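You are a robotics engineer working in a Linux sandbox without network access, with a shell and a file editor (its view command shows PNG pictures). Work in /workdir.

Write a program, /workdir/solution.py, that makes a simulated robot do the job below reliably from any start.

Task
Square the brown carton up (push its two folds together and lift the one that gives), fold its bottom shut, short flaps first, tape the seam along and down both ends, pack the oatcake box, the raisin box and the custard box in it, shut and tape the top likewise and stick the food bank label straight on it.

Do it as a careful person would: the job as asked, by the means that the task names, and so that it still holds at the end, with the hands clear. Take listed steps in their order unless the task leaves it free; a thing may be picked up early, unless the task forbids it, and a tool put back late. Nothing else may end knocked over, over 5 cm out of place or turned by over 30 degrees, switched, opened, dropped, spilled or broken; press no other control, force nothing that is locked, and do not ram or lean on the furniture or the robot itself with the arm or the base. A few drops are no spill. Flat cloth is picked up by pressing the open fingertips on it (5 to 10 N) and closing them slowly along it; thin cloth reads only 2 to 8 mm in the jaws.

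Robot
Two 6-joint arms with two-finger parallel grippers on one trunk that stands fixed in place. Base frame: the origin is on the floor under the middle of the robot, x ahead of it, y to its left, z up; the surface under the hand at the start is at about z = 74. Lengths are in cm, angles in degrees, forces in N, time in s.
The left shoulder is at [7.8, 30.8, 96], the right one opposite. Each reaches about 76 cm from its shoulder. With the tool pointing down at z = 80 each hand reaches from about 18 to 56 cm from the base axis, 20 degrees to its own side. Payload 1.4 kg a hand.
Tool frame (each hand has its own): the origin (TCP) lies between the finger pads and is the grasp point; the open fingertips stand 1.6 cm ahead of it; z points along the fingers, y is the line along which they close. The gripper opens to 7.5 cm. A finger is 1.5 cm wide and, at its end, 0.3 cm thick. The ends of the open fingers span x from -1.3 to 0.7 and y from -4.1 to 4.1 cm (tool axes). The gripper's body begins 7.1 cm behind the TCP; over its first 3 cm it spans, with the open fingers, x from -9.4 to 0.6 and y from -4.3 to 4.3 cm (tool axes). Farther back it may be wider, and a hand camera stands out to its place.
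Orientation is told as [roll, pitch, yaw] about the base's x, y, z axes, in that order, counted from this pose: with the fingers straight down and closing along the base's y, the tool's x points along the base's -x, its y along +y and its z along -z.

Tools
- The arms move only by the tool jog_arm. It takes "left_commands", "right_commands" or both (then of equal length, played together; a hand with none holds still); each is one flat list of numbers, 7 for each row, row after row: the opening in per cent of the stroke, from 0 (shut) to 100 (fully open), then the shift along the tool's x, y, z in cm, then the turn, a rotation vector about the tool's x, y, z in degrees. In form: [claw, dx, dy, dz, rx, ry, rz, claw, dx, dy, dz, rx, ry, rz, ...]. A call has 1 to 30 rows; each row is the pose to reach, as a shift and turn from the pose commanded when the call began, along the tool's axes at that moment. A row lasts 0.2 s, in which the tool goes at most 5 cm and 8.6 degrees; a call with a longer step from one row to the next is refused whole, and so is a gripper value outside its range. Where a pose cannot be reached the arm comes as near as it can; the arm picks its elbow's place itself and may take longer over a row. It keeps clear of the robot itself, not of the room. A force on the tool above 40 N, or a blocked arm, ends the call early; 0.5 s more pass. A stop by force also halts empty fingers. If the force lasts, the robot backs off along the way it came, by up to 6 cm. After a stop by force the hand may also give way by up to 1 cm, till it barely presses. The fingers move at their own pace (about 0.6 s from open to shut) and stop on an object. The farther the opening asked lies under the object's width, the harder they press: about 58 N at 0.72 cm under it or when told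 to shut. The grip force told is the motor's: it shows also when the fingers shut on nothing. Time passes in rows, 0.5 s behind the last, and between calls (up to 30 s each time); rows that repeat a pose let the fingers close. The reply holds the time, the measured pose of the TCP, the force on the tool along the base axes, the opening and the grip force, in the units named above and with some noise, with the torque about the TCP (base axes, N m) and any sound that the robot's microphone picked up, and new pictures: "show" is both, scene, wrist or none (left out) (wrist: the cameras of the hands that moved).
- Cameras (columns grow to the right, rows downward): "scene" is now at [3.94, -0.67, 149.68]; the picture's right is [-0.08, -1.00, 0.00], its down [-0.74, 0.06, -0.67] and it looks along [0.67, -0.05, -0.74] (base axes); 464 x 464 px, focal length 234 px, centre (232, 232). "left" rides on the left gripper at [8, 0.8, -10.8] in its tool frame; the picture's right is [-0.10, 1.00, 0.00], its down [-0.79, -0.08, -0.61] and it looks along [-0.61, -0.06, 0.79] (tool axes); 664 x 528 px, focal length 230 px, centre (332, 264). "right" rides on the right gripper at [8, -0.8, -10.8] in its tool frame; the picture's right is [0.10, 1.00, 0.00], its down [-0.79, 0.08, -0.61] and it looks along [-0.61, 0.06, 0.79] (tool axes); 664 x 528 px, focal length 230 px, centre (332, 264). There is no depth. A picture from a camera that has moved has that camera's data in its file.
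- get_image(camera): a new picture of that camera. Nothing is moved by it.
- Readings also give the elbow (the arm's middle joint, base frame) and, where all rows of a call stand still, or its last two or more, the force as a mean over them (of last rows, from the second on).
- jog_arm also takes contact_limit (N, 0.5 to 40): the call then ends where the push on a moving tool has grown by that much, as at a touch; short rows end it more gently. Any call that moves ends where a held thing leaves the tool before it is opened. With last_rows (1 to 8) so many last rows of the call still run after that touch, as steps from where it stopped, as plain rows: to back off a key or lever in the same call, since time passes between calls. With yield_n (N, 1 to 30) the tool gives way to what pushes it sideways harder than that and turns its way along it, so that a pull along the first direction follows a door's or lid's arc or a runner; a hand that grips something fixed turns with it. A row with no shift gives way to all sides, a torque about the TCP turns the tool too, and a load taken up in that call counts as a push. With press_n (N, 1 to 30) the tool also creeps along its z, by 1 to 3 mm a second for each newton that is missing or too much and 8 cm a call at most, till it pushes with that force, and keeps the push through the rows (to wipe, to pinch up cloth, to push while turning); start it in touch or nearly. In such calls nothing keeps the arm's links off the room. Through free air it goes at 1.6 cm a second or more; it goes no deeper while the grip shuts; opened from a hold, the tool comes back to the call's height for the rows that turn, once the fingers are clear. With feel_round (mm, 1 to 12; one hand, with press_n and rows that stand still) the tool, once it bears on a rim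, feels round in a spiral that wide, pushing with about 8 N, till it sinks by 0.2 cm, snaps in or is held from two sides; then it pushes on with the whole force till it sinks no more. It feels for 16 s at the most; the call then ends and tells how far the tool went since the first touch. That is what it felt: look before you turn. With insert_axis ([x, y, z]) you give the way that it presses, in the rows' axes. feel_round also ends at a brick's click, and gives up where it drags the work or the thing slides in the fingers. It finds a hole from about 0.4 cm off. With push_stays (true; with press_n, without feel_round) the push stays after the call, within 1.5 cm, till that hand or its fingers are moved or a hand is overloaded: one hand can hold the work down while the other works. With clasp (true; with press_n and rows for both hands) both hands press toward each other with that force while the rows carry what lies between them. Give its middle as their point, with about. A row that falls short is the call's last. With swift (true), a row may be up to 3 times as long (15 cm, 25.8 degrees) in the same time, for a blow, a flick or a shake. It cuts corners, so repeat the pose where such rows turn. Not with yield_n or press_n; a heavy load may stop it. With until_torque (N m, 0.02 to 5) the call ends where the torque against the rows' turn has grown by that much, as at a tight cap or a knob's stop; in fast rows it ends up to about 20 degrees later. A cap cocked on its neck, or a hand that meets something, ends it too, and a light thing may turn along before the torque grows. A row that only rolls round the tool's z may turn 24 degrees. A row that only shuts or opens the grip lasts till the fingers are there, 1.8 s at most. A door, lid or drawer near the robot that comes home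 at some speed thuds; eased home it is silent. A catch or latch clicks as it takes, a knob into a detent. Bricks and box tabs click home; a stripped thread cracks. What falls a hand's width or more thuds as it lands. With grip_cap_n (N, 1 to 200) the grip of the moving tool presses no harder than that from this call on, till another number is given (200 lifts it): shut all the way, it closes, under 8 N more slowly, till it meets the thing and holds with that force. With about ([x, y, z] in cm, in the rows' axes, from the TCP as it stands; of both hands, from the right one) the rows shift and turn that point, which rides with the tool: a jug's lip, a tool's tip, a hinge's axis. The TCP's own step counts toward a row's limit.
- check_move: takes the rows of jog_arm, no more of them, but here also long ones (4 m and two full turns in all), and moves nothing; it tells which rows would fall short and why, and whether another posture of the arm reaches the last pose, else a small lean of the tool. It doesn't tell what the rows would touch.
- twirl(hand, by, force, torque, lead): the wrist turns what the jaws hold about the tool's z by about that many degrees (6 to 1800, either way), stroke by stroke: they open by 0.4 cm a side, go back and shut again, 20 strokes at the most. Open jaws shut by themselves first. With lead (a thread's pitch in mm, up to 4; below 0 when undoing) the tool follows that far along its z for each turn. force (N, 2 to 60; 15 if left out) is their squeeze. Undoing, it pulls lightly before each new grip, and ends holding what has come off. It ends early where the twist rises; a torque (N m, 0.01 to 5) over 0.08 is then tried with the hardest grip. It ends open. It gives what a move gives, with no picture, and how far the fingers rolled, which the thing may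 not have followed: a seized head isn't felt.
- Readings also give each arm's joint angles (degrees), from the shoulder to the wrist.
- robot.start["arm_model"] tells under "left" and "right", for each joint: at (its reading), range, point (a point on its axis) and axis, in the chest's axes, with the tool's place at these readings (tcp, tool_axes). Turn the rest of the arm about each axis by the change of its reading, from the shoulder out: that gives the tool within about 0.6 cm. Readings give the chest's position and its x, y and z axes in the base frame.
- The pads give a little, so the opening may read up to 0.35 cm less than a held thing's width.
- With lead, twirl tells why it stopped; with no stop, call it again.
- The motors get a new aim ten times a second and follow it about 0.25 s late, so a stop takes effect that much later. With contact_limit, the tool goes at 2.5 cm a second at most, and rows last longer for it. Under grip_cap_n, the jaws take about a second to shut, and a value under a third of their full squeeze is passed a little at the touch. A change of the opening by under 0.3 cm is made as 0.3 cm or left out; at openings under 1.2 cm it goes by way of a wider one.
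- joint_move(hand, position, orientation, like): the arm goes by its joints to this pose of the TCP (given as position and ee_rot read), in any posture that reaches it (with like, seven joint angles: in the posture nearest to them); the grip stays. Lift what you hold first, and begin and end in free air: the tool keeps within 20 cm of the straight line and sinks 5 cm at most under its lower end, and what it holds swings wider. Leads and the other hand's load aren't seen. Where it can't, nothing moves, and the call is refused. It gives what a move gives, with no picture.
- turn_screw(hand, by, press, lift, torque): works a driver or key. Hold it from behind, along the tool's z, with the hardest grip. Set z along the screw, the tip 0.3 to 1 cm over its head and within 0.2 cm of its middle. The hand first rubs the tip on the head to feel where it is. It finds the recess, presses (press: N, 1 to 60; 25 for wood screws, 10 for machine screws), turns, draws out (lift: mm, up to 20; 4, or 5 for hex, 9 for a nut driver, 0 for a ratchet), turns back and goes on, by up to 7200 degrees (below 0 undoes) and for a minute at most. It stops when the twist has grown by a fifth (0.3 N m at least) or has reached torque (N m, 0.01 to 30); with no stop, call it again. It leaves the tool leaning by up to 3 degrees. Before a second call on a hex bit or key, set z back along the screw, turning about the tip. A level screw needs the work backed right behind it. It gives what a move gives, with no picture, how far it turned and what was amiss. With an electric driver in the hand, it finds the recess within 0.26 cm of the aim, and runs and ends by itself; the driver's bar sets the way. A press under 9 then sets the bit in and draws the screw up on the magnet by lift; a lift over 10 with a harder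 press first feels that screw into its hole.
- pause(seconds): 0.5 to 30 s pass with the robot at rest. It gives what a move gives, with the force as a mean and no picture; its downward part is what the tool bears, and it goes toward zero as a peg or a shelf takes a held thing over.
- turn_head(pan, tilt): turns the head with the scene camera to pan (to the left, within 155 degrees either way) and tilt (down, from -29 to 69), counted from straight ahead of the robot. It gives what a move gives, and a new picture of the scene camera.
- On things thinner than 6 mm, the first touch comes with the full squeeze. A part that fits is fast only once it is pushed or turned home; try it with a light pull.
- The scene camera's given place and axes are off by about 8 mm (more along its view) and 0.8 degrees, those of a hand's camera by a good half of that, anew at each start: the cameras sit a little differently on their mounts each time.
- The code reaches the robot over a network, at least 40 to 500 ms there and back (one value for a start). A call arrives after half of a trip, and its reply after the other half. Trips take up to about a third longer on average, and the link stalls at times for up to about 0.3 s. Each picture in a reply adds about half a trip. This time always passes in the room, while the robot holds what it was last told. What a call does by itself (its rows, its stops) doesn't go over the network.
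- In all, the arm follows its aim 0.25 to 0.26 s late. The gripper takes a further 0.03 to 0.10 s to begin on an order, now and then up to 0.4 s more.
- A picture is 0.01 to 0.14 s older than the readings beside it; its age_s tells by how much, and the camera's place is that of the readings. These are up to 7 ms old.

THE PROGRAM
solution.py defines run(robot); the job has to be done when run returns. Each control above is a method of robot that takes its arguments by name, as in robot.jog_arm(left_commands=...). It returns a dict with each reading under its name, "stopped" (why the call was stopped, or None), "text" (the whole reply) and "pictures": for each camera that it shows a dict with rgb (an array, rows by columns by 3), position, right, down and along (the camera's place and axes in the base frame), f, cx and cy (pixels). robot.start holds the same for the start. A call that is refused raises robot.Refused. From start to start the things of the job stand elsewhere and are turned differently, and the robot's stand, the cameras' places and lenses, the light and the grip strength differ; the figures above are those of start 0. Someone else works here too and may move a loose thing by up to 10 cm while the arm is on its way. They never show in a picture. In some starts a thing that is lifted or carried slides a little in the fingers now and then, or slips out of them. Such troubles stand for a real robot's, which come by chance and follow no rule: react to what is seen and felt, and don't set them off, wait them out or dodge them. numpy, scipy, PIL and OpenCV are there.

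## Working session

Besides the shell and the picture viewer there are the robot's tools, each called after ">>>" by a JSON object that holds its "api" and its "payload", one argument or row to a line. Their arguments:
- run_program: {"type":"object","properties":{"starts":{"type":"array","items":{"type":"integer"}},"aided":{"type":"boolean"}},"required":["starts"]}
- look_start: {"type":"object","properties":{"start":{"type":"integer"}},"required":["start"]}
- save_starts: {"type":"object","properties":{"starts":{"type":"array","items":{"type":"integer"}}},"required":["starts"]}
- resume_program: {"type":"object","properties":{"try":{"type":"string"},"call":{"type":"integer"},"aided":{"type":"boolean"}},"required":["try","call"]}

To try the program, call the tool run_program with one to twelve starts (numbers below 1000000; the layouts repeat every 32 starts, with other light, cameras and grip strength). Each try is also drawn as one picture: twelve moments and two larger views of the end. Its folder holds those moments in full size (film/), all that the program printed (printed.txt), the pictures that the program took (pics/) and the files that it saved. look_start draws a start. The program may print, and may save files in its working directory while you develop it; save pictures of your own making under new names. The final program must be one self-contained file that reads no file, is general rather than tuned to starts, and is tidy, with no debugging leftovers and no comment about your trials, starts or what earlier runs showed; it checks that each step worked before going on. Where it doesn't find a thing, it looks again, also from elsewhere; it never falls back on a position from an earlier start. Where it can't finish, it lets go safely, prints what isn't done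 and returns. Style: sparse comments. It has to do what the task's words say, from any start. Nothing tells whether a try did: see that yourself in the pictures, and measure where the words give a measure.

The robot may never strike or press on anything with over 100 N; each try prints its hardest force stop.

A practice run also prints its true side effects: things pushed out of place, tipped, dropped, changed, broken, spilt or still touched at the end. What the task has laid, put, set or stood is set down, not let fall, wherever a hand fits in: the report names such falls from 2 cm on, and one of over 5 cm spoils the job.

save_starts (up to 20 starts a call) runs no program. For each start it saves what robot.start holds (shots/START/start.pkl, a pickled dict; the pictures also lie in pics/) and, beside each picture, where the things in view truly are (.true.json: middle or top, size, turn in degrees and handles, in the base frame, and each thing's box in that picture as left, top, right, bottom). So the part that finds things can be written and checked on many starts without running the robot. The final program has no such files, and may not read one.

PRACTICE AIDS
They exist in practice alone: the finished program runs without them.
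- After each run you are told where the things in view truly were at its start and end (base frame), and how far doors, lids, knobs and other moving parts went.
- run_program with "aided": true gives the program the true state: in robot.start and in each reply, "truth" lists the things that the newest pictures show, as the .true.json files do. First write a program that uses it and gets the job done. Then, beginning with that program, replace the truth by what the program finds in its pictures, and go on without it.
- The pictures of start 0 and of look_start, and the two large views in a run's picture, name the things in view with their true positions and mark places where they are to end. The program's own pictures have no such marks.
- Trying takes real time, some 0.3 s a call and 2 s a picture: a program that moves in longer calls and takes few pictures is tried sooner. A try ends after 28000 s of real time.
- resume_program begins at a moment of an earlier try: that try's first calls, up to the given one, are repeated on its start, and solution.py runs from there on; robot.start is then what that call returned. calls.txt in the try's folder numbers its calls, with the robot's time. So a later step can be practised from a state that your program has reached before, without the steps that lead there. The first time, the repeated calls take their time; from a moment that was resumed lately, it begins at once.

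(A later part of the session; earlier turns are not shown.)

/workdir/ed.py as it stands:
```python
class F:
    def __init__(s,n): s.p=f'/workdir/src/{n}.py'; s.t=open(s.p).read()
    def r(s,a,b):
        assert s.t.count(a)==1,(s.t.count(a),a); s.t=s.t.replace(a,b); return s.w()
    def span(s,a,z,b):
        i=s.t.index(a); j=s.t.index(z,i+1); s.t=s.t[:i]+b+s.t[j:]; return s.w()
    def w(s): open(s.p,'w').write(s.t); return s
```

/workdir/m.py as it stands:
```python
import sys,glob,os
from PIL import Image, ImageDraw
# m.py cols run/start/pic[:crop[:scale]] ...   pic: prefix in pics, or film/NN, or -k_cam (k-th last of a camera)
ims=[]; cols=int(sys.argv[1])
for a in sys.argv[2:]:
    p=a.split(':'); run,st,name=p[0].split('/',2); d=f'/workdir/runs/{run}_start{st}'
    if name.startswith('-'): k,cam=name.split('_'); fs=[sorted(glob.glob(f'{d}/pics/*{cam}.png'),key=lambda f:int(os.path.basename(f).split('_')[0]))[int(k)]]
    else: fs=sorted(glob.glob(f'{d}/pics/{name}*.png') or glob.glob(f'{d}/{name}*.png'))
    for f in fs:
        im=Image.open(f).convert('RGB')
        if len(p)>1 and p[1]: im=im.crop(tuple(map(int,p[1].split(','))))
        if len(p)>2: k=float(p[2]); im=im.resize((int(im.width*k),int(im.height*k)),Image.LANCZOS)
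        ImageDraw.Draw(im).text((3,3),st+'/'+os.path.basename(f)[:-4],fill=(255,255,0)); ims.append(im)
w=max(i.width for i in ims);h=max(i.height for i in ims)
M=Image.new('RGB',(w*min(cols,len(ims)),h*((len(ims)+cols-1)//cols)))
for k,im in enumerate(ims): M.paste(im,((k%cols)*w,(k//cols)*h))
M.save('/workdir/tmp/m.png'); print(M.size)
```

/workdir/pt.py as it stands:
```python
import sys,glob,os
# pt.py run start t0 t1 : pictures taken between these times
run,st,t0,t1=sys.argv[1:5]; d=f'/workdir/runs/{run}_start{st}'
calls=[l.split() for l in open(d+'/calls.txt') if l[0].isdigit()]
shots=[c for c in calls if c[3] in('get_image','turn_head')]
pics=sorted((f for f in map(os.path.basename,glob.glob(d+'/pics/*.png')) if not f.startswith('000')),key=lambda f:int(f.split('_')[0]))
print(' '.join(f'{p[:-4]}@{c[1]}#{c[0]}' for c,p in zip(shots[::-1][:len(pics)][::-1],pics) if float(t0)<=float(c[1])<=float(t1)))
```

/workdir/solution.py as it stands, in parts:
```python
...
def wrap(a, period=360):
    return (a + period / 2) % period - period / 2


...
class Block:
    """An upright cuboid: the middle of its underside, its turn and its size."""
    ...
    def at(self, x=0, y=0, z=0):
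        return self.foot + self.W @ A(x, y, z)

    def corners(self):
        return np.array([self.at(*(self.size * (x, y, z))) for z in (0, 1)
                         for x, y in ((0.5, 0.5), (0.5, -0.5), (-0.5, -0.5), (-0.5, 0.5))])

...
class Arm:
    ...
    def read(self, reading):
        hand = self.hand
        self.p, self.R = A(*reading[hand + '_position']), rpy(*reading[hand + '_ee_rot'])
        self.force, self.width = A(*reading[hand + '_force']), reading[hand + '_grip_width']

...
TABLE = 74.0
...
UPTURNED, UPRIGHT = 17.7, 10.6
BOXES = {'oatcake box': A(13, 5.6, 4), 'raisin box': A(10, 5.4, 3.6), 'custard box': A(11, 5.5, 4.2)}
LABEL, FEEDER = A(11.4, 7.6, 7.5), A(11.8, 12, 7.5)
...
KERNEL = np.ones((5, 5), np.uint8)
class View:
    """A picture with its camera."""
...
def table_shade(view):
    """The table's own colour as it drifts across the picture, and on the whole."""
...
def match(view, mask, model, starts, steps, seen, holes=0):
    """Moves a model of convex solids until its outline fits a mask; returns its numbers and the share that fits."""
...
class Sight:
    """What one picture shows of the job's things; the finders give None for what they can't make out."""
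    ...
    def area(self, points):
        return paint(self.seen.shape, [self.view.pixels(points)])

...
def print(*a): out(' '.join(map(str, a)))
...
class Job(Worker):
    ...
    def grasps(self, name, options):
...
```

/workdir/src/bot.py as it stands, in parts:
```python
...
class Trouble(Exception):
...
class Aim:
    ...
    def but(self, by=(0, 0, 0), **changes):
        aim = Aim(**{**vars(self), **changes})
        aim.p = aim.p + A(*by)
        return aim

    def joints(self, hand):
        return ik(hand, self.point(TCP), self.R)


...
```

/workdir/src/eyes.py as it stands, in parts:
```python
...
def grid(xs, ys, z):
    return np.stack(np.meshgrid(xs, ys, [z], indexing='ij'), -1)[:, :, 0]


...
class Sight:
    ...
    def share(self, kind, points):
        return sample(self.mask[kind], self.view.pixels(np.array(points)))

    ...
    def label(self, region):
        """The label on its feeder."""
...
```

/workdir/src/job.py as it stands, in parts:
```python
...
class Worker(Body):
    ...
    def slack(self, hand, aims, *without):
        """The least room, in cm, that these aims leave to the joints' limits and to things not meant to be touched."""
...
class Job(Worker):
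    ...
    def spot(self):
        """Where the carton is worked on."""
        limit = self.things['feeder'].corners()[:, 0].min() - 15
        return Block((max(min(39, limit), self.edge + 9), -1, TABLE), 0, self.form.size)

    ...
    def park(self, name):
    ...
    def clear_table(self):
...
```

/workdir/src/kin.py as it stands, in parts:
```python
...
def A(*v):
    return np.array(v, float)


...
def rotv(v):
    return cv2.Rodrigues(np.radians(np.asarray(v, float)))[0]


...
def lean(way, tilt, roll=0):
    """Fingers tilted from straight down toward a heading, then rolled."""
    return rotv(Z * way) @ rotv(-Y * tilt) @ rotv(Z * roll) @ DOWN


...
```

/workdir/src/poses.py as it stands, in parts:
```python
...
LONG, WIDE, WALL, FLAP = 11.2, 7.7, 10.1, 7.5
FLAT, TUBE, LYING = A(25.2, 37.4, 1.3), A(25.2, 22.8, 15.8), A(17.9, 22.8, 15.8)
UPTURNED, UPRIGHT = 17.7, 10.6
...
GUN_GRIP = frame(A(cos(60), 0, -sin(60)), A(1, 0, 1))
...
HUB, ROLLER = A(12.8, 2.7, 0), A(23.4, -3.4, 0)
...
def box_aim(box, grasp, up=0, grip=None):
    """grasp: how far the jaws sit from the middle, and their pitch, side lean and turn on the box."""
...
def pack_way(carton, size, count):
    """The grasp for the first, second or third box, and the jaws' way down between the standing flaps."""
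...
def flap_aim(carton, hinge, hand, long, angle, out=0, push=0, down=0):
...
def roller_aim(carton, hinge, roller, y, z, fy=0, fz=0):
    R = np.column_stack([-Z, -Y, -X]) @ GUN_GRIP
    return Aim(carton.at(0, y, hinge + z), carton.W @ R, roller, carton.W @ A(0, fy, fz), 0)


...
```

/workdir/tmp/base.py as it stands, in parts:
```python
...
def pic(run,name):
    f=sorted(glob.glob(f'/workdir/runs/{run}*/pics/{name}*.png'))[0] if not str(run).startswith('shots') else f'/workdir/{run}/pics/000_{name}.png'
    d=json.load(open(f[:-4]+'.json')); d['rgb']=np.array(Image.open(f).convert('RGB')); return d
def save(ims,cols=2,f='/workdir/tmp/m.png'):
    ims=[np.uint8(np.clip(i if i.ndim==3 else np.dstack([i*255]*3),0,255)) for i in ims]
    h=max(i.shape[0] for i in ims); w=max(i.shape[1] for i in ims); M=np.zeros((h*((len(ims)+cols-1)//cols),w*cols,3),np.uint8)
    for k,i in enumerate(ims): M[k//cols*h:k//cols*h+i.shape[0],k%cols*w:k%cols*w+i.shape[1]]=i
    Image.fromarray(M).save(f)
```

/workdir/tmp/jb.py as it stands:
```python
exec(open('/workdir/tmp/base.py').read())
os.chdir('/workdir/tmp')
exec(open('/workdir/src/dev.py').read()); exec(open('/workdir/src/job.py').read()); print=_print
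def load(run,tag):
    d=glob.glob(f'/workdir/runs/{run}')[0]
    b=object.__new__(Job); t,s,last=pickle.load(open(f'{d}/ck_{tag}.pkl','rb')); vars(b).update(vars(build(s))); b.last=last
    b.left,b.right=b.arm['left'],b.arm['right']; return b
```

View /workdir/tmp/m.png

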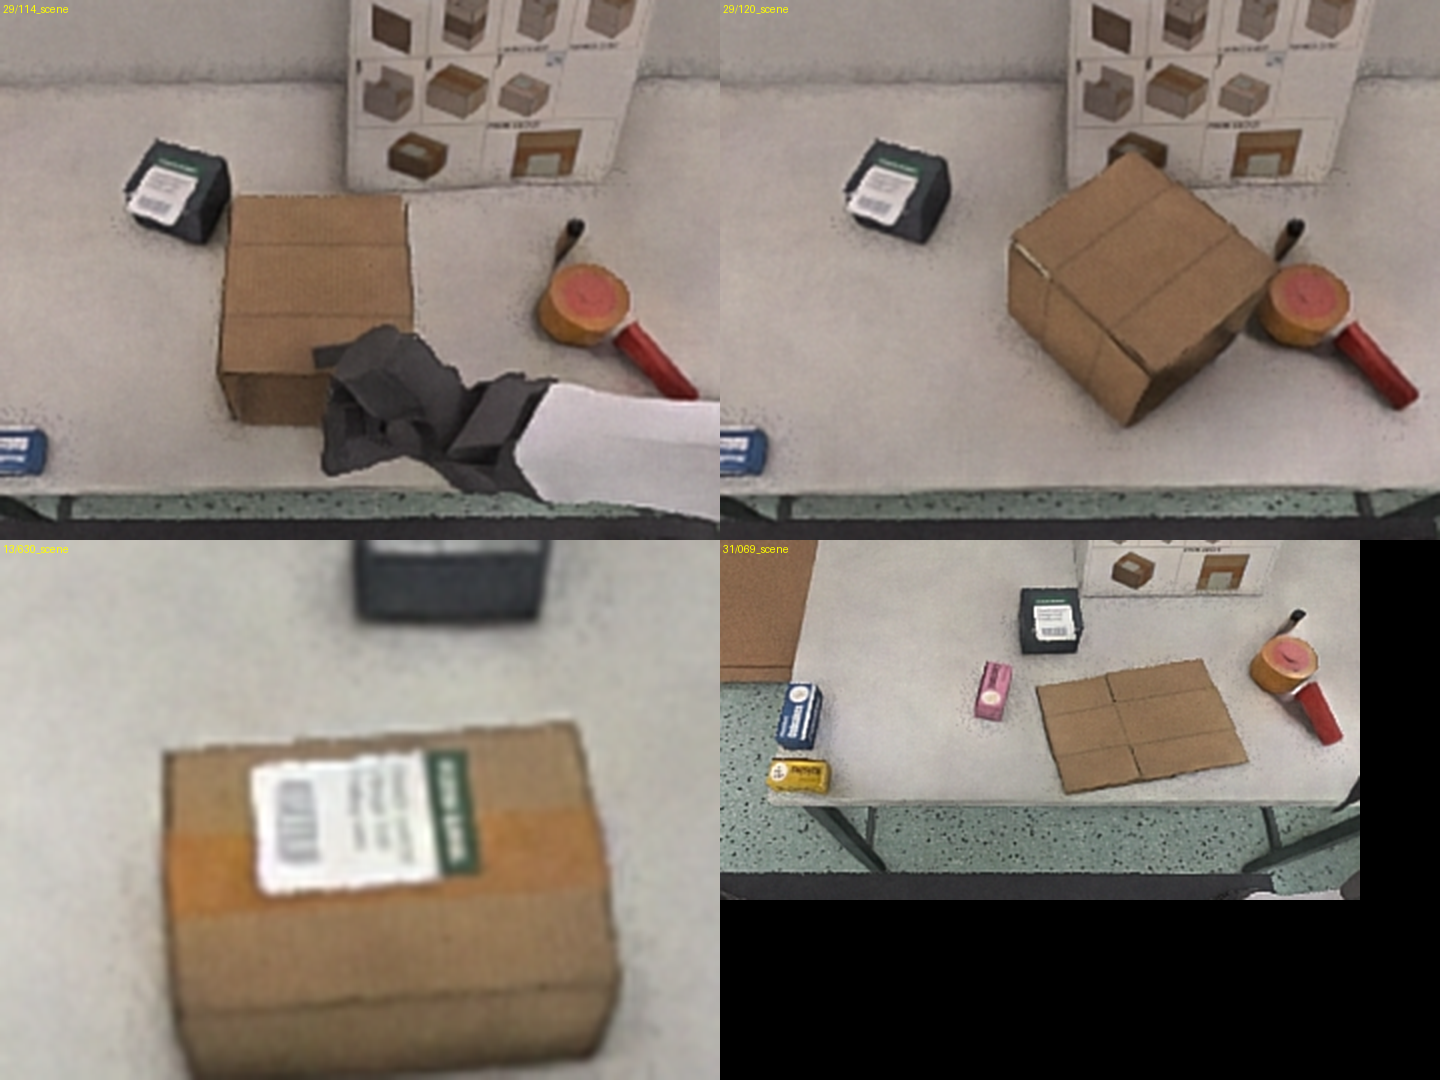

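```bash
cd /workdir && for r in runs/0[7-9]*; do l=$(grep -E "hover, goal|goal = Block\(carton.at" $r/solution.py | head -1 | sed -E 's/.*in \(//' | cut -c1-60); [ -n "$l" ] && echo "$(basename $r) $l $(grep -hE '^\[(laid|done)' $r/printed.txt $r/full.txt 2>/dev/null | sort -u | cut -c1-75 | tr '\n' '|')"; done | grep -E "laid|done" | cut -c1-260; cat > tmp/t1.py <<'E'
exec(open('/workdir/tmp/jb.py').read())
b=load('101_start13','label'); p=pic('101_start13','630'); v=View(p,b.mount['scene']); s=Sight(v,table_shade(v)[0]); c=b.things['carton']
def model(x,y,yaw): return [Block((x, y, TABLE+UPRIGHT+.2), yaw, (LABEL[1], LABEL[0], 0)).corners()]
top = cv2.erode(s.area(c.corners()[4:]), KERNEL[:3, :3])
for x in (0,2.6): print(match(v,1-s.mask['card'],model,[(*c.at(x)[:2],c.yaw)],(0.6,0.6,4),top))
save([cv2.resize(i[140:230,170:290],None,fx=4,fy=4,interpolation=0) for i in (s.mask['card'],np.float32(top)*(1-s.mask['card']))])
import json
for k in range(32):
    T={t['name']:t for t in json.load(open(glob.glob(f'/workdir/shots/{k}/pics/*scene.true.json')[0]))} if 0 else None
print(open(glob.glob(f'/workdir/shots/31/pics/*scene.true.json')[0]).read()[:400])
E
python3 tmp/t1.py
```

```text
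096_start0 (-2.5, 5), (2.6, 0))) [done t1212] foo[43.4, -1.5, 84.5] y6 t0 6.36 [2. -0.7 10.8] 6.08 |[laid t1190] foo[43.4, -1.2, 85.8] y7 t6 Re[0.1 -0.2 0.1] lw=88|
(array([40.6,  0.3,  5.7]), np.float64(0.7171761887401698))
(array([40.6,  0.3,  6. ]), np.float64(0.6626007458198003))
{"time_s": 0.0, "things": [{"name": "brown carton", "centre": [48.5, -24.5, 74.2], "size": [22.0, 10.1, 0.4], "yaw": -79.0, "tilt": 0, "foot_top_z": [74.0, 74.3]}, {"name": "oatcake box", "centre": [45.3, -1.9, 76.0], "size": [13.0, 5.6, 4.0], "yaw": -84.0, "tilt": 0, "foot_top_z": [74.0, 78.0], "box": [203, 227, 239, 249]}, {"name": "brown carton inside", "top": [44.1, -25.3, 81.8], "size": [20.8
```

View /workdir/tmp/m.png

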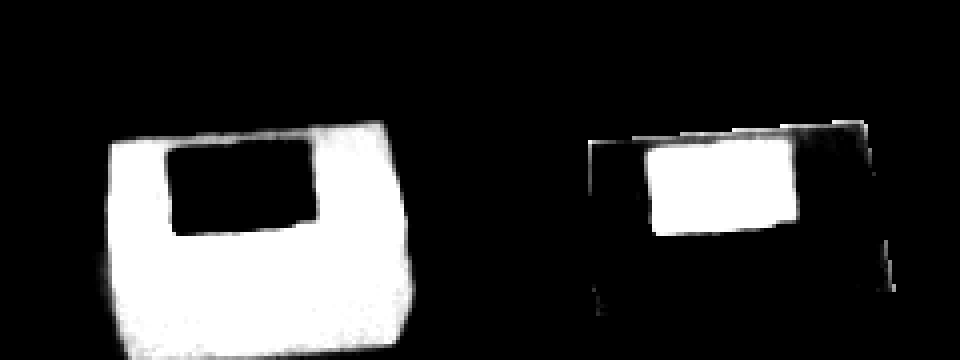

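```bash
cd /workdir && grep -hE "goal = |goal, " runs/08[0-9]*/solution.py runs/09[0-5]*/solution.py | grep -E "LABEL" | uniq -c | cut -c1-190; cat > tmp/t1.py <<'E'
exec(open('/workdir/tmp/jb.py').read())
b=load('101_start31','begin')
options = [(shift, pitch, side, turn) for turn in (0, 180) for shift in (0, 2, -2) for pitch in range(-50, 51, 10) for side in (0, 8, -8, 16, -16, 24, -24)]
for k in range(32):
    T={t['name']:t for t in json.load(open(glob.glob(f'/workdir/shots/{k}/pics/*scene.true.json')[0]))['things']}
    o=[]
    for n in BOXES:
        if n in T:
            t=T[n]; b.things={n:Block((*t['centre'][:2],74),t['yaw'],BOXES[n])}; o.append(f"{t['centre'][0]:.0f},{t['centre'][1]:.0f},{wrap(t['yaw'],180):.0f}:{len(b.grasps(n,options))}")
    print(k,*o, T['brown carton']['centre'][:2] if 'brown carton' in T else '')
E
python3 tmp/t1.py
```

```text
     11         hover, goal = (Block(carton.at(x, s * y, UPRIGHT + 0.2), carton.yaw, LABEL) for x, y in ((-2.5, 5), (2.6, 0)))
0 40,10,-89:274 54,11,-82:127 52,-1,-9:65 [47.8, -18.0]
1 40,3,-66:137 51,0,86:100 62,-1,-52:21 [52.0, -22.5]
2 26,6,81:249 37,6,72:355 48,11,74:294 [37.0, -12.5]
3 34,17,64:426 48,17,84:329 59,16,46:94 [47.0, -7.5]
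4 40,10,60:371 51,5,-81:103 63,7,-34:38 [41.4, -18.0]
5 38,20,-72:279 48,13,-81:214 51,29,73:307 [47.4, -6.6]
6 35,26,-80:388 46,18,4:143 54,30,-5:110 [47.0, -2.5]
7 40,14,84:367 50,12,-80:187 57,26,-90:196 [43.9, -6.9]
8 31,27,-86:410 40,18,71:410 52,27,-60:192 [38.0, -4.2]
9 30,14,-58:196 45,18,-12:147 53,5,50:166 [45.9, -16.8]
10 32,23,75:425 49,12,-51:118 63,17,4:55 [40.7, -6.7]
11 36,20,80:416 49,7,25:145 48,21,-47:144 [45.6, -14.8]
12 31,6,83:261 39,7,-88:228 49,8,68:250 [42.0, -17.5]
13 29,12,76:361 41,5,86:235 52,9,53:220 [42.0, -17.5]
14 30,14,81:366 29,2,-4:134 58,8,-23:60 [42.0, -17.5]
15 42,23,-86:386 56,14,54:174 60,26,11:75 [48.8, -5.4]
16 44,20,-78:312 47,8,1:119 62,21,-32:57 
17 26,7,78:270 38,6,86:253 54,11,-9:89 [32.6, -13.0]
18 27,14,83:346 38,6,82:281 47,7,89:212 [38.9, -15.7]
19 30,16,-30:177 42,22,-84:378 54,17,-84:213 [36.5, -8.1]
20 32,18,-85:344 48,26,-84:340 63,21,7:58 [44.6, -2.4]
21 40,24,80:416 50,17,76:306 59,22,85:175 [45.4, -4.2]
22 31,8,-90:245 40,11,-74:197 50,16,-80:219 [47.8, -13.4]
23 31,14,-79:257 42,14,64:371 54,6,67:161 [42.5, -16.5]
24 40,21,-76:316 52,24,-35:120 50,10,-85:183 [45.4, -11.4]
25 25,31,89:360 32,17,-54:200 49,24,63:308 [34.1, -6.2]
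26 40,10,80:350 50,4,-83:102 62,11,-25:49 [53.4, -18.8]
27 36,20,-87:377 47,26,72:348 58,18,4:79 [43.8, -4.0]
28 29,20,-75:293 40,16,70:407 53,12,-89:198 [37.7, -11.9]
29 31,19,-83:335 42,18,-70:229 53,26,-57:157 [44.9, -2.4]
30 40,19,56:384 53,8,48:187 68,13,50:7 [52.0, -12.5]
31 45,-2,-84:108 58,14,69:130 56,-3,-12:41 [48.5, -24.5]
```

```bash
cd /workdir && python3 - <<'E'
import json,glob
for t in json.load(open(glob.glob('/workdir/shots/31/pics/*scene.true.json')[0]))['things']: print({k:v for k,v in t.items() if k not in('box','foot_top_z')} if 'label' in t['name'] or 'gun' in t['name'] else t['name'])
E
sed -n 1,30p src/fake.py | cut -c1-220; ls tmp/*.py tmp/*.pkl 2>/dev/null | tr '\n' ' '
```

```text
brown carton
oatcake box
brown carton inside
raisin box
custard box
{'name': 'food bank label', 'centre': [70.1, -15.0, 81.5], 'size': [7.6, 11.4, 0.0], 'yaw': -87.0, 'tilt': 0}
brown carton left bottom flap
brown carton front bottom flap
brown carton left wall
brown carton back bottom flap
brown carton back wall
brown carton left top flap
brown carton front top flap
brown carton back top flap
{'name': 'label feeder', 'centre': [72.7, -14.8, 77.7], 'size': [12.0, 11.8, 7.5], 'yaw': -87.0, 'tilt': 0}


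PTS = {'brown carton': (0, -7.7, 0), 'brown carton left wall': (11.2, 0, 0), 'brown carton right wall': (-11.2, 0, 0), 'brown carton back wall': (0, 7.7, 0)}
PIV = {f'brown carton {w} {e} flap': (u, v, s * h) for w, u, v, h in (('front', 0, -7.7, 5.1), ('back', 0, 7.7, 5.1), ('left', 11.2, 0, 4.7), ('right', -11.2, 0, 4.7)) for e, s in (('bottom', 1), ('top', -1))}
def true_carton(T):
    P = [(PTS[k], t['centre']) for k, t in T.items() if k in PTS] + [(PIV[k], t['pivot']) for k, t in T.items() if k in PIV]
    if len(P) < 4 and 'brown carton' in T and 'brown carton inside' in T:
        c, t = A(*T['brown carton']['centre']), A(*T['brown carton inside']['top']); u = A(cos(T['brown carton']['yaw']), sin(T['brown carton']['yaw']), 0)
        d = t - c; d -= u * (d @ u); best = None
        for s in (1, -1):
            R = Rot.align_vectors([u * s, d], [[1, 0, 0], [0, 7.6, 4.5]])[0].as_matrix()
            score = max(abs(R[2, 1]), abs(R[2, 2]))
            if best is None or score > best[0]: best = score, R
        R = best[1]; return c + R[:, 1] * 7.7, R * [1, 1, -1]
    if len(P) < 3: return None
    a, b = np.array([p[0] for p in P]) * [1, 1, -1], np.array([p[1] for p in P])
    R = Rot.align_vectors(b - b.mean(0), a - a.mean(0))[0].as_matrix()
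    return b.mean(0) - R @ a.mean(0), R * [1, 1, -1]
class Truth:
    def __init__(s, job): s.job, s.T, s.n = job, {t['name']: t for t in job.robot.start.get('truth', [])}, 0
    def look(s):
        r = s.job.robot.get_image(camera='scene'); s.new = {t['name']: t for t in r.get('truth', [])}; s.T.update(s.new)
        s.pic = r.get('pictures', {}).get('scene')
    def keep(s, kind, *args):
        if DRY: return
        s.n += 1
        pickle.dump(dict(pic=s.pic, kind=kind, args=plain(args), T=s.new, arms={h: (a.p, a.R, a.width) for h, a in s.job.arm.items()}), open(f'look_{s.job.last["t"]:06.1f}_{kind}.pkl', 'wb'))
    def table(s):
        s.look(); s.keep('table'); c = s.T['brown carton']
        return min(c['centre'][0] - 17, s.T['oatcake box']['centre'][0] - 6), 47
tmp/a.py tmp/base.py tmp/body.py tmp/body2.py tmp/bodyP.pkl tmp/bx.py tmp/ck_creased.pkl tmp/ck_gun.pkl tmp/ck_held.pkl tmp/ck_laid.pkl tmp/ck_lift.pkl tmp/ck_near.pkl tmp/ck_out.pkl tmp/ck_pin.pkl tmp/ck_pinch.pkl tmp/ck_short.pkl tmp/ck_square.pkl tmp/ck_stand.pkl tmp/ck_top.pkl tmp/d1.py tmp/flip.py tmp/flip2.py tmp/fr.py tmp/g1.py tmp/g2.py tmp/gk.py tmp/gm.py tmp/hv.py tmp/jb.py tmp/lay.py tmp/lay2.py tmp/log.pkl tmp/mont.py tmp/p1.py tmp/p2.py tmp/p3.py tmp/p4.py tmp/p5.py tmp/pin.py tmp/r1.py tmp/sp.py tmp/t1.py tmp/t2.py tmp/t3.py tmp/t4.py tmp/t5.py tmp/t6.py tmp/t7.py tmp/vt.py tmp/w1.py tmp/w2.py tmp/w3.py 
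```

```bash
cd /workdir && cat > tmp/lays.py <<'E'
exec(open('/workdir/tmp/jb.py').read())
def layout(k):
    b=load('101_start31','begin'); T={}
    for f in glob.glob(f'/workdir/shots/{k}/pics/*.true.json'): T.update({t['name']:t for t in json.load(open(f))['things']})
    v=View(pic(f'shots/{k}','scene')); s=Sight(v,table_shade(v)[0])
    b.edge,b.side=EDGES[k]
    b.things={n:Block((*T[n]['centre'][:2],74),wrap(T[n]['yaw'],180),BOXES[n]) for n in BOXES}
    l=T['food bank label']; b.label=Block((*l['centre'][:2],74),l['yaw']+90,LABEL); b.things['feeder']=Block(b.label.at(1.4), b.label.yaw, (14.2, 12, 7.6))
    c=T.get('brown carton',{'centre':(47,-14),'yaw':-90}); yaw=wrap(c['yaw']+90,180); b.things['carton']=Block(Block((*c['centre'][:2],74),yaw,FLAT).at(0,-7.6),yaw,FLAT)
    b.T=T; return b
E
head -c 1500 tmp/lay.py; ls runs/*/ck_begin.pkl | sed -E 's/.*_start([0-9]+).*/\1/' | sort -nu | tr '\n' ' '
```

```text
import sys,json,pickle; sys.path.insert(0,'tmp'); sys.path.insert(0,'src')
from gk import *
import cv2
def rect(c,yaw,L,W):
    u=A(cos(yaw),sin(yaw)); v=A(-u[1],u[0]); c=A(*c[:2])
    return np.array([c+u*L/2*a+v*W/2*b for a,b in((1,1),(1,-1),(-1,-1),(-1,1))])
S=2.2
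def px(P): P=np.asarray(P); return np.stack([(55-P[...,1])*S,(100-P[...,0])*S],-1)
ims=[]
for n in range(32):
    T=truth(n); st=pickle.load(open(f'shots/{n}/start.pkl','rb')); p=st['pictures']['scene']
    v,u=np.mgrid[0:int(90*S),0:int(135*S)]
    P=np.stack([100-v/S,55-u/S,0*u+74.],-1)-A(*p['position'])
    d=P@A(*p['along']); mx=(P@A(*p['right']))/d*p['f']+p['cx']; my=(P@A(*p['down']))/d*p['f']+p['cy']
    im=cv2.remap(np.ascontiguousarray(p['rgb'][...,::-1]),mx.astype('f4'),my.astype('f4'),cv2.INTER_LINEAR)
    for k,t in T.items():
        if k in('oatcake box','raisin box','custard box','label feeder','food bank label','red tape gun'):
            cv2.polylines(im,[px(rect(t['centre'],t['yaw'],*t['size'][:2])).astype('i4')],True,(0,255,0),1)
    c=T.get('brown carton') or dict(centre=[0,0,0],yaw=0); cc=A(*c['centre'][:2])+7.5*A(cos(c['yaw']),sin(c['yaw']))
    cv2.polylines(im,[px(rect(cc,c['yaw'],37,25)).astype('i4')],True,(0,0,255),1)
    cv2.drawMarker(im,tuple(px(A(40,0)).astype(int)),(255,0,0),cv2.MARKER_CROSS,8)
    cv2.putText(im,str(n),(3,15),0,.5,(0,255,255),2); ims.append(im)
for k in range(2):
    cv2.imwrite(f'tmp/lay{k}.png',np.vstack([np.hstack(ims[k*16+i*4:k*16+i*4+4]) for i in range(4)]))
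0 2 5 8 13 17 18 21 22 25 26 27 29 31 
```

```bash
cd /workdir && cat > tmp/t1.py <<'E'
exec(open('/workdir/tmp/jb.py').read())
E={}
for k in range(32):
    v=View(pic(f'shots/{k}','scene')); s=Sight(v,table_shade(v)[0])
    xs, ys = np.arange(45, 15, -0.25), np.arange(38, 75, 0.25)
    front = cv2.blur(s.share('table', grid(xs, np.arange(-55, 44, 0.25), TABLE)), (24, 3)); edge = xs[np.argmin(front.max(1) > 0.8)] + 0.6
    side = s.share('table', grid(np.arange(edge + 3, edge + 60), ys, TABLE)); side=ys[np.argmin(np.sort(side,0)[-8:].mean(0) > 0.7)] - 0.3
    r=sorted(glob.glob(f'/workdir/runs/*_start{k}/ck_begin.pkl')); known=''
    if r: b=load(r[-1].split('/')[-2],'begin'); known=(round(b.edge,1),round(b.side,1))
    print(k,round(edge,1),round(side,1),*known,end=' | '); E[k]=tuple(map(float,known or (edge,side)))
open('/workdir/tmp/lays.py','a').write(f'EDGES={E}\n')
E
python3 tmp/t1.py
```

```text
0 33.4 45.4 32.4 44.7 | 1 32.6 39.2 | 2 19.6 51.4 19.6 50.0 | 3 27.8 54.7 | 4 45.6 40.0 | 5 28.6 54.0 28.1 55.0 | 6 29.6 60.4 | 7 31.6 56.2 | 8 21.8 60.7 23.1 60.2 | 9 45.6 53.7 | 10 23.4 55.2 | 11 28.8 50.7 | 12 45.6 45.2 | 13 45.6 37.7 23.1 45.0 | 14 24.1 37.7 | 15 33.1 53.7 | 16 33.4 37.7 | 17 45.6 37.7 19.6 45.0 | 18 45.6 54.7 19.6 50.0 | 19 45.6 56.0 | 20 45.6 37.7 | 21 32.4 37.7 32.6 60.2 | 22 45.6 37.7 23.1 50.0 | 23 45.6 37.7 | 24 22.4 55.0 | 25 19.6 37.7 19.6 59.7 | 26 32.6 44.2 32.6 45.0 | 27 27.1 59.0 28.4 59.7 | 28 23.4 37.7 | 29 21.6 37.7 23.1 60.0 | 30 32.6 48.7 | 31 34.4 41.7 32.6 40.0 | 
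```

```bash
cd /workdir && cat >> tmp/lays.py <<'E'
EDGES.update({1:(32.6,40),3:(28.2,55),4:(28.2,45),6:(28.2,60),7:(32.6,55),9:(23.1,45),10:(23.1,55),11:(28.2,50),12:(23.1,45),14:(23.1,45),15:(32.6,55),16:(32.6,50),19:(23.1,55),20:(23.1,60),23:(23.1,45),24:(23.1,55),28:(23.1,50),30:(32.6,50)})
E
cat > tmp/park.py <<'E'
exec(open('/workdir/tmp/lays.py').read())
import time
for k in map(int,sys.argv[1:]) if len(sys.argv)>1 else range(32):
    b=layout(k); log=[]; t0=time.time()
    def lift(n,g): log.append(f'{n[:3]}{g}'.replace(' ','')); del b.things[n]
    def setb(n,p,g): b.things[n]=p; log[-1]+=f'>{p.foot[0]:.0f},{p.foot[1]:.0f},{p.yaw}'
    b.lift_box,b.set_box,b.find_carton=lift,setb,lambda *a:None
    try:
        b.clear_table(); log.append('|')
        b.things['carton']=Block(b.spot.foot,0,(15.8,22.8,18.1))
        for i,n in enumerate(BOXES):
            hold=pack_way(b.things['carton'],BOXES[n],i)[0]; options=[(*hold,0,t) for t in (0,180)]
            if not b.grasps(n,options): b.park(n)
            if not b.grasps(n,options): raise Trouble('no hold '+n)
            log.append(f"{b.slack('left',[box_aim(b.things[n],b.grasps(n,options)[0],0,100)],n):.1f}"); del b.things[n]
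    except Trouble as e: log.append(f'FAIL {e}')
    print(k,*log,f'{time.time()-t0:.0f}s')
E
python3 - <<'E'
import sys; sys.path.insert(0,'/workdir')
from ed import F
F('poses').r("return (0, -10), [eased","return (-1, -10), [eased")
E
python3 tmp/park.py
```

```text
0 rai(0,0,0,180)>37,38,-90 oat(0,0,0,0)>46,36,-90 cus(0,-30,0,0)>55,37,-90 | 1.3 4.6 3.7 0s
1 oat(0,0,0,0)>42,36,0 rai(0,10,0,0)>54,34,90 FAIL no way to move the boxes aside 1s
2 cus(0,0,0,0)>27,46,0 rai(0,0,0,0)>27,36,0 oat(0,0,0,180)>39,42,90 | 2.1 rai(0,0,0,0)>27,36,0 FAIL no hold raisin box 1s
3 rai(0,0,0,0)>33,48,90 oat(0,0,0,0)>45,50,0 cus(0,10,0,180)>33,34,90 | 7.7 6.8 10.2 1s
4 oat(0,0,0,0)>33,36,90 cus(0,-40,0,0)>45,40,0 rai(0,-20,0,0)>43,32,0 | 1.5 1.3 10.5 1s
5 cus(0,0,0,0)>33,48,90 oat(0,0,0,0)>42,46,-90 rai(0,10,0,180)>33,34,-90 | 1.2 6.8 10.1 1s
6 oat(0,0,0,0)>37,56,0 rai(0,0,0,0)>36,46,0 | 1.5 6.4 2.9 0s
7 cus(0,10,0,180)>37,48,-90 oat(0,0,0,0)>46,46,90 rai(0,0,0,0)>37,34,-90 | 1.3 6.8 14.7 1s
8 oat(0,0,0,0)>32,56,0 cus(0,0,0,0)>28,45,-90 rai(0,0,0,0)>44,54,90 | 1.0 8.4 5.1 1s
9 rai(0,0,0,0)>31,40,0 oat(0,0,0,0)>32,32,0 cus(0,30,0,180)>46,38,90 | 1.5 1.3 12.0 1s
10 oat(0,0,0,0)>28,46,90 cus(0,-30,-8,0)>40,50,0 rai(0,0,0,0)>28,32,-90 | 2.1 5.1 11.2 1s
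11 cus(0,0,0,0)>33,42,-90 oat(0,0,0,0)>42,42,90 rai(0,-10,0,0)>36,30,0 | 1.3 2.4 2.3 1s
12 cus(0,0,0,0)>28,38,90 rai(0,0,0,0)>37,38,-90 oat(0,0,0,180)>46,36,90 | 1.5 1.3 5.2 1s
13 oat(0,0,0,0)>28,36,90 cus(0,0,0,180)>37,38,90 rai(0,0,0,180)>46,38,90 | 1.3 1.3 14.2 1s
14 oat(0,0,0,0)>28,36,90 cus(0,-30,0,0)>40,40,0 rai(0,0,0,0)>38,32,0 | 1.5 1.3 11.2 1s
15 cus(0,-20,0,0)>40,50,0 oat(0,0,0,0)>37,38,-90 rai(0,10,0,180)>52,48,90 | 4.5 1.5 11.1 1s
16 cus(0,-30,0,0)>40,46,0 oat(0,0,0,0)>37,34,-90 rai(0,0,0,0)>52,44,90 | 7.4 1.5 11.7 1s
17 cus(0,-20,0,0)>32,40,0 oat(0,0,0,180)>28,32,180 rai(0,0,0,180)>44,38,90 | -0.7 1.5 3.5 1s
18 oat(0,0,0,0)>28,46,0 cus(2,0,0,180)>27,34,90 rai(0,0,0,0)>40,44,90 | -0.7 5.9 4.6 1s
19 rai(0,0,0,0)>31,50,0 cus(0,0,0,180)>28,40,-90 oat(0,0,0,0)>46,50,0 | 8.0 0.5 3.1 1s
20 rai(0,0,0,0)>31,56,0 cus(0,-30,0,0)>28,44,90 oat(0,0,0,0)>41,52,-90 | 1.5 0.6 5.1 1s
21 oat(0,0,0,0)>37,52,90 cus(0,0,-8,0)>46,53,90 rai(0,0,0,0)>37,37,90 | 1.3 7.9 5.6 1s
22 cus(0,0,0,180)>28,42,-90 rai(0,0,0,0)>37,44,-90 oat(0,0,0,0)>32,32,0 | 1.0 1.3 5.2 1s
23 oat(0,0,0,0)>28,36,-90 rai(0,0,0,0)>37,38,90 cus(0,0,-8,0)>46,38,90 | 1.5 1.3 12.0 1s
24 rai(0,0,0,0)>31,50,0 oat(0,0,0,0)>28,38,-90 cus(0,0,0,0)>41,48,-90 | 2.5 1.3 1.5 1s
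25 oat(0,0,0,0)>28,55,0 cus(0,0,0,0)>27,46,0 rai(0,0,0,0)>44,55,0 | -0.7 8.3 0.5 1s
26 cus(0,-40,0,0)>40,40,0 oat(0,0,0,0)>42,32,0 rai(0,-20,0,0)>54,38,-90 | 1.3 2.8 11.7 1s
27 rai(0,0,0,0)>33,53,90 oat(0,0,0,0)>42,51,-90 cus(0,-20,0,0)>33,39,90 | 1.5 6.8 10.4 1s
28 oat(0,0,0,0)>28,42,-90 rai(0,0,0,0)>37,44,90 cus(0,0,0,180)>46,42,-90 | 1.5 1.3 4.5 1s
29 cus(0,0,0,0)>31,56,0 oat(0,0,0,0)>28,44,-90 rai(0,0,0,0)>44,56,0 | 5.1 6.3 2.7 1s
30 oat(0,0,0,0)>37,42,90 rai(0,0,0,180)>46,44,90 | 1.5 10.8 cus(2,20,24,180)>37,42,90 14.6 0s
31 rai(-2,10,8,180)>37,34,90 oat(0,-10,0,0)>49,36,0 FAIL no way to move the boxes aside 1s
```

```bash
cd /workdir && python3 pt.py 101 5 340 435; awk '/roller t346/,/taped t397/' runs/101_start5/full.txt | grep -vE "survey|rip" | cut -c1-110
```

```text
233_scene@346.5#207 257_right@392.4#229 259_scene@397.1#231 260_scene@397.7#232 261_scene@398.1#233 263_scene@403.7#235 270_right@413.4#242 282_scene@430.4#253
[roller t346] [3.4 -0.  0. ] Le[0.4 -0. -0.1] Re[0.1 0.1 0.1] bbf=86 lw=89
[roll t349] -14.70 -6.50 0 0 [0.2 -14.4 -6.3] Le[0.4 -0. -0.1] Re[0.2 0.2 0.2] bbf=86 lw=89
[roll t352] -10.90 -6.50 0 0 [-0.3 -14.  -7.3] Le[0.4 -0. -0.1] Re[-0.6 -3. -0.8] bbf=86 lw=89
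[roll t354] -14.00 -6.50 6.50 0 [-0.7 -12.8 -6.8] Le[0.3 -0.3 -0.1] Re[-0.6 1.2 -0.3] bbf=86 lw=89
[roll t356] -14.00 -0.60 6.50 0 [-0.1 -6.3 1.9] Le[0.4 -0.2 -0.1] Re[0.5 7.6 2.5] bbf=86 lw=89
[roll t357] -14.00 0.00 2.50 0 [0.1 -9.4 1. ] Le[0.4 -0. -0.1] Re[0.5 4.6 1. ] bbf=86 lw=89
[roll t359] -11.20 0.70 0 -2 [-0.3 -10.9  0.5] Le[0.3 0. -0.1] Re[-0.2 0.3 -0.2] bbf=86 lw=89
[roll t360] -11.60 0.40 0 -7.50 [-0.5 -11.4  0.2] Le[0.3 0. -0.1] Re[-0.5 0.2 -0.2] bbf=88 ftf=2 lw=89
[roll t361] -11.60 0.10 0 -7.50 [-0.4 -11.4  0.2] Le[0.3 0. -0.1] Re[-0.4 0.2 0.1] bbf=88 ftf=2 lw=89
[roll t365] 0.40 0.40 0.90 -7.50 [0.4 1.2 0.5] Le[0.2 -0. -0.2] Re[0.5 0.7 0.1] bbf=88 ftf=2 lw=89
  ! t369 heard: snap
[carton t397] [41.2 -0.5] -5.20 h18.0 a-5 fit1.00 
[taped t397] 0.85 5.80 
```

```bash
cd /workdir && python3 - <<'E'
import glob,re
for f in sorted(glob.glob('runs/*/full.txt')):
    o=[]
    for l in open(f):
        if l.startswith('[roller'): o.append('\n'+f.split('/')[1]+' '+l.split(']')[1]+']')
        m=re.match(r'\[roll t\d+\] (\S+) (\S+) (\S+) (\S+) \[(.*?)\]',l)
        if m and (float(m[3])>2 or float(m[3])==0.9): a=m[5].split(); o.append(f'{float(m[2]):.1f}:{float(a[1])-float(m[1]):.1f}/{a[2]}')
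    if o: print(*o,end='')
E
python3 m.py 2 101/5/259:170,120,300,220:5 101/5/282:200,70,400,220:3.3
```

```text
072_start27  [0.7 1. 0. ] 
072_start27  [0.6 1. 0. ]
081_start27  False Le[1.2 -0.2 0.1] 
081_start27  [0.7 0.9 0. ]
086_start27  [0.8 1. 0. ] 
086_start27  [0.3 1. 0. ]
089_start0  [0.9 -0.6 0. ]
089_start13  [1.6 -0.  0. ] 
089_start13  [3.1 -0.2 0. ] 
089_start13  [3.5 -0.3 0. ]
089_start21  [-2.2 -1.7 0. ] 
089_start21  [-2.2 -1.7 0. ]
094_start21  [-2.1 -1.7 0. ] -6.5:0.6/-6.8 -0.6:0.6/-0.9 0.0:0.2/-0.2 0.6:0.2/0.4 1.2:1.5/2. 1.8:3.1/2.7
096_start0  [-1.5 -0.5 0. ] -6.5:0.7/-6.8 -0.6:0.6/-0.9 0.0:0.3/-0. 0.6:0.3/0.4 1.2:0.8/1.6 1.8:0.8/2. 2.4:2.4/3.3 3.3:0.1/2.4 
096_start0  [-0.9 -0.5 0. ] -6.5:0.5/-6.7 -0.6:0.6/-0.7 0.0:0.4/0. 0.6:0.4/0.6 1.2:1.0/1.8 1.8:2.8/2.7 2.7:0.4/2.4 
096_start0  [-0.1 -0.6 0. ] -6.5:0.5/-6.5 -0.6:0.5/-0.8 0.0:0.2/-0.1 0.6:0.2/0.3 1.2:1.0/1.7 1.8:1.3/2.4 2.4:3.0/3.7 3.7:-2.1/2.1 
096_start0  [0.1 -0.5 0. ] -6.5:0.4/-6.7 -0.6:0.4/-0.9 0.0:0.1/-0.1 0.6:0.1/0.4 1.2:1.0/1.7 1.8:2.8/2.6 2.6:-0.2/2. 
096_start0  [-0.6 -0.3 0. ] -6.5:0.6/-6.6 -0.6:0.6/-1. 0.0:0.2/-0. 0.6:0.3/0.3 1.2:0.3/0.9 1.8:2.3/2.5 2.5:0.0/2.3
101_start13  [1.3 -0.  0. ] -6.5:0.8/-6.5 -0.6:0.8/-0.9 0.0:0.5/0.1 0.6:1.6/1.5 1.2:3.4/2.2 1.7:0.8/1.8 
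101_start13  [1.4 -0.2 0. ] -6.5:0.8/-6.3 -0.6:0.7/-0.7 0.0:0.4/0.2 0.6:1.6/1.5 1.2:3.1/2. 1.7:0.6/1.8 
101_start13  [1.5 -0.2 0. ] -5.6:0.8/-5.9 -0.6:0.7/-0.8 0.0:0.5/0.2 0.6:2.7/1.6 1.4:0.8/1.5 
101_start13  [1.7 -0.2 0. ] -5.6:0.8/-5.7 -0.6:0.8/-0.7 0.0:0.5/0.2 0.6:2.6/1.3 1.3:0.8/1.5
101_start18  [1.9 -0.8 0. ] -6.5:0.8/-6.6 -0.6:0.8/-0.9 0.0:0.8/0.4 0.6:0.7/0.8 1.2:2.1/2.1 1.1:0.7/1.2
101_start22  [-1.9 -1.4 0. ] -6.5:0.9/-6.7 -0.6:0.9/-0.6 0.0:0.9/0.5 0.6:1.0/0.8 1.2:2.7/2.1 0.9:1.0/0.7 
101_start22  [-2.4 -1.2 0. ] -6.5:0.8/-6.8 -0.6:0.9/-0.8 0.0:0.7/0.1 0.6:2.4/1.2 1.2:0.5/0.9 
101_start22  [-0.6 -1.7 0. ] -5.6:0.9/-5.7 -0.6:0.9/-0.9 0.0:1.1/0.4 0.6:1.3/0.7 1.2:2.5/1.9 0.9:0.7/0.6 
101_start22  [-1.4 -1.1 0. ] -5.6:0.7/-6. -0.6:0.7/-1.7 0.0:0.3/-0.8 0.6:0.3/-0.6 1.2:1.1/0.8 1.8:3.2/1.8 1.0:2.0/0.7 
101_start22  [-1.5 -1.2 0. ] -5.6:0.8/-5.9 -0.6:0.8/-1.1 0.0:0.5/-0.1 0.6:2.7/1.4 1.0:0.6/0.7
101_start5  [3.4 -0.  0. ] -6.5:1.2/-6.8 -0.6:7.7/1.9 0.0:4.6/1. 0.4:0.8/0.5 
101_start5  False Le[0.1 0.2 -0. ] 
101_start5  [2.8 0.3 0. ] -6.5:1.1/-6.8 -0.6:5.3/1.3 0.0:4.6/1.1 0.6:0.9/0.7 
101_start5  [3.6 0.1 0. ] -6.5:1.3/-6.6 -0.6:9.1/2.3 0.0:4.6/0.9 0.4:1.0/0.5 
101_start5  [3.8 0.1 0. ] -6.5:1.3/-6.6 -0.6:9.3/2.4 0.0:4.6/1.1 0.2:0.9/0.4(1320, 500)
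```

View /workdir/tmp/m.png

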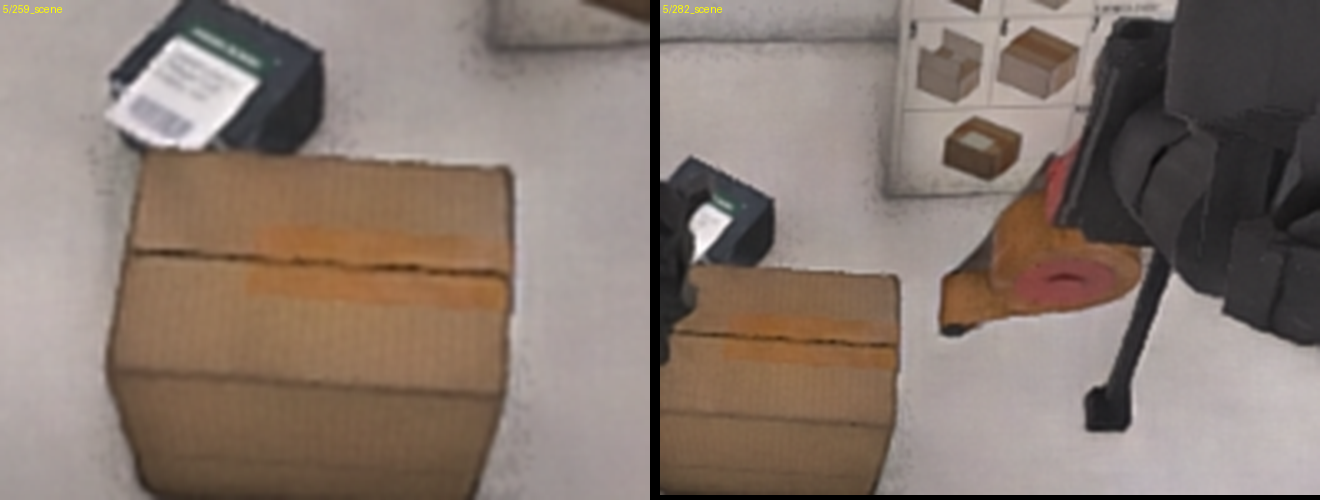

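```bash
cd /workdir && cat > tmp/t1.py <<'E'
exec(open('/workdir/tmp/jb.py').read())
b=load('101_start5','tape1'); p=pic('101_start5','282'); v=View(p,b.mount['scene']); s=Sight(v,table_shade(v)[0]); c=Block((41.2,-0.5,74),-5.2,LABEL)
guess=c.at(0,-LONG-6,17.7-3)
xs, ys = np.arange(-9, 9, 0.15), np.arange(4.5, -4.5, -0.15)
strip = s.share('card', grid(xs, ys, 1.4) + guess)
for j in range(0,60,3): print(f'{ys[j]:5.1f}',''.join('#' if a>.5 else '.' for a in strip[::2,j]))
E
python3 tmp/t1.py
```

```text
  4.5 ............................................................
  4.0 ............................................................
  3.6 ............................................................
  3.1 ............................................................
  2.7 ............................................................
  2.2 ............................................................
  1.8 ............................................................
  1.3 ............................................###########.....
  0.9 ............................................################
  0.4 .............................................###############
 -0.0 .............................................###############
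 -0.5 ............................................################
 -0.9 ............................................################
 -1.4 ............................................################
 -1.8 ..............................................##############
 -2.3 ..............................................##############
 -2.7 ...............................................#############
 -3.2 ...............................................#############
 -3.6 ...............................................#############
 -4.1 ...............................................#############
```

```bash
cd /workdir && cat > tmp/t1.py <<'E'
exec(open('/workdir/tmp/jb.py').read())
for hinge in (UPTURNED,UPRIGHT):
  for x,yaw in ((33,0),(39,0),(43,7),(43,-7)):
    c=Block((x,-1,74),yaw,LABEL); o=[]
    for d in (-3,0,4):
      roller=GUN_GRIP.T@(ROLLER-A(2.3,0,-0.8)-Z*d)
      for k in (0,1):
        m=[roller_aim(c,hinge,roller,y,z) for y,z in ((-17,-3),(-13,-6),(-13,2),(2,2),(0,6))]
        m=[a.but(R=rotv(Y*d*1.9*k)@a.R).joints('right') for a in m]; o.append(f'{min(q[1] for q in m):.0f}')
      o.append('|')
    print(hinge,x,yaw,*o,m[3][0])
for hinge in (UPTURNED,UPRIGHT):
  for x,yaw in ((36,0),(39,0),(41,5),(43,0),(43,8),(45,0)):
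    c=Block((x,-1,74),yaw,LABEL)
    print(hinge,x,yaw,[round(flap_aim(c,hinge,'right',True,0,3).but(R=c.W@lean(h,57)).joints('right')[1]) for h in (91,85,79,73,67)])
E
python3 tmp/t1.py
```

```text
17.7 33 0 13 19 | 14 14 | 12 5 | [ 59.6   9.2  64.1  73.3 133.1  46.1]
17.7 39 0 8 16 | 11 11 | 13 3 | [ 51.2  15.7  57.1  68.1 128.1  37.2]
17.7 43 7 6 14 | 10 10 | 14 3 | [ 44.2  16.9  57.3  59.5 118.2  25.4]
17.7 43 -7 1 10 | 4 4 | 6 -14 | [ 48.4  31.1  33.   79.9 131.1  41. ]
10.6 33 0 31 31 | 32 32 | 30 25 | [ 59.6   2.8  88.6  55.2 133.1  46.1]
10.6 39 0 25 33 | 28 28 | 31 20 | [ 51.2   8.9  82.9  49.  128.1  37.2]
10.6 43 7 22 31 | 26 26 | 32 20 | [ 44.2  10.5  82.6  40.6 118.2  25.4]
10.6 43 -7 17 26 | 20 20 | 23 12 | [ 48.4  19.3  69.1  55.6 131.1  41. ]
17.7 36 0 [21, 27, 32, 37, 41]
17.7 39 0 [13, 19, 25, 30, 34]
17.7 41 5 [1, 7, 14, 19, 24]
17.7 43 0 [2, 8, 14, 19, 24]
17.7 43 8 [-14, -14, 5, 11, 16]
17.7 45 0 [-14, 3, 9, 14, 19]
10.6 36 0 [30, 37, 41, 45, 50]
10.6 39 0 [21, 28, 34, 39, 44]
10.6 41 5 [9, 16, 22, 28, 33]
10.6 43 0 [10, 17, 23, 28, 33]
10.6 43 8 [-14, 6, 13, 19, 24]
10.6 45 0 [4, 11, 17, 23, 27]
```

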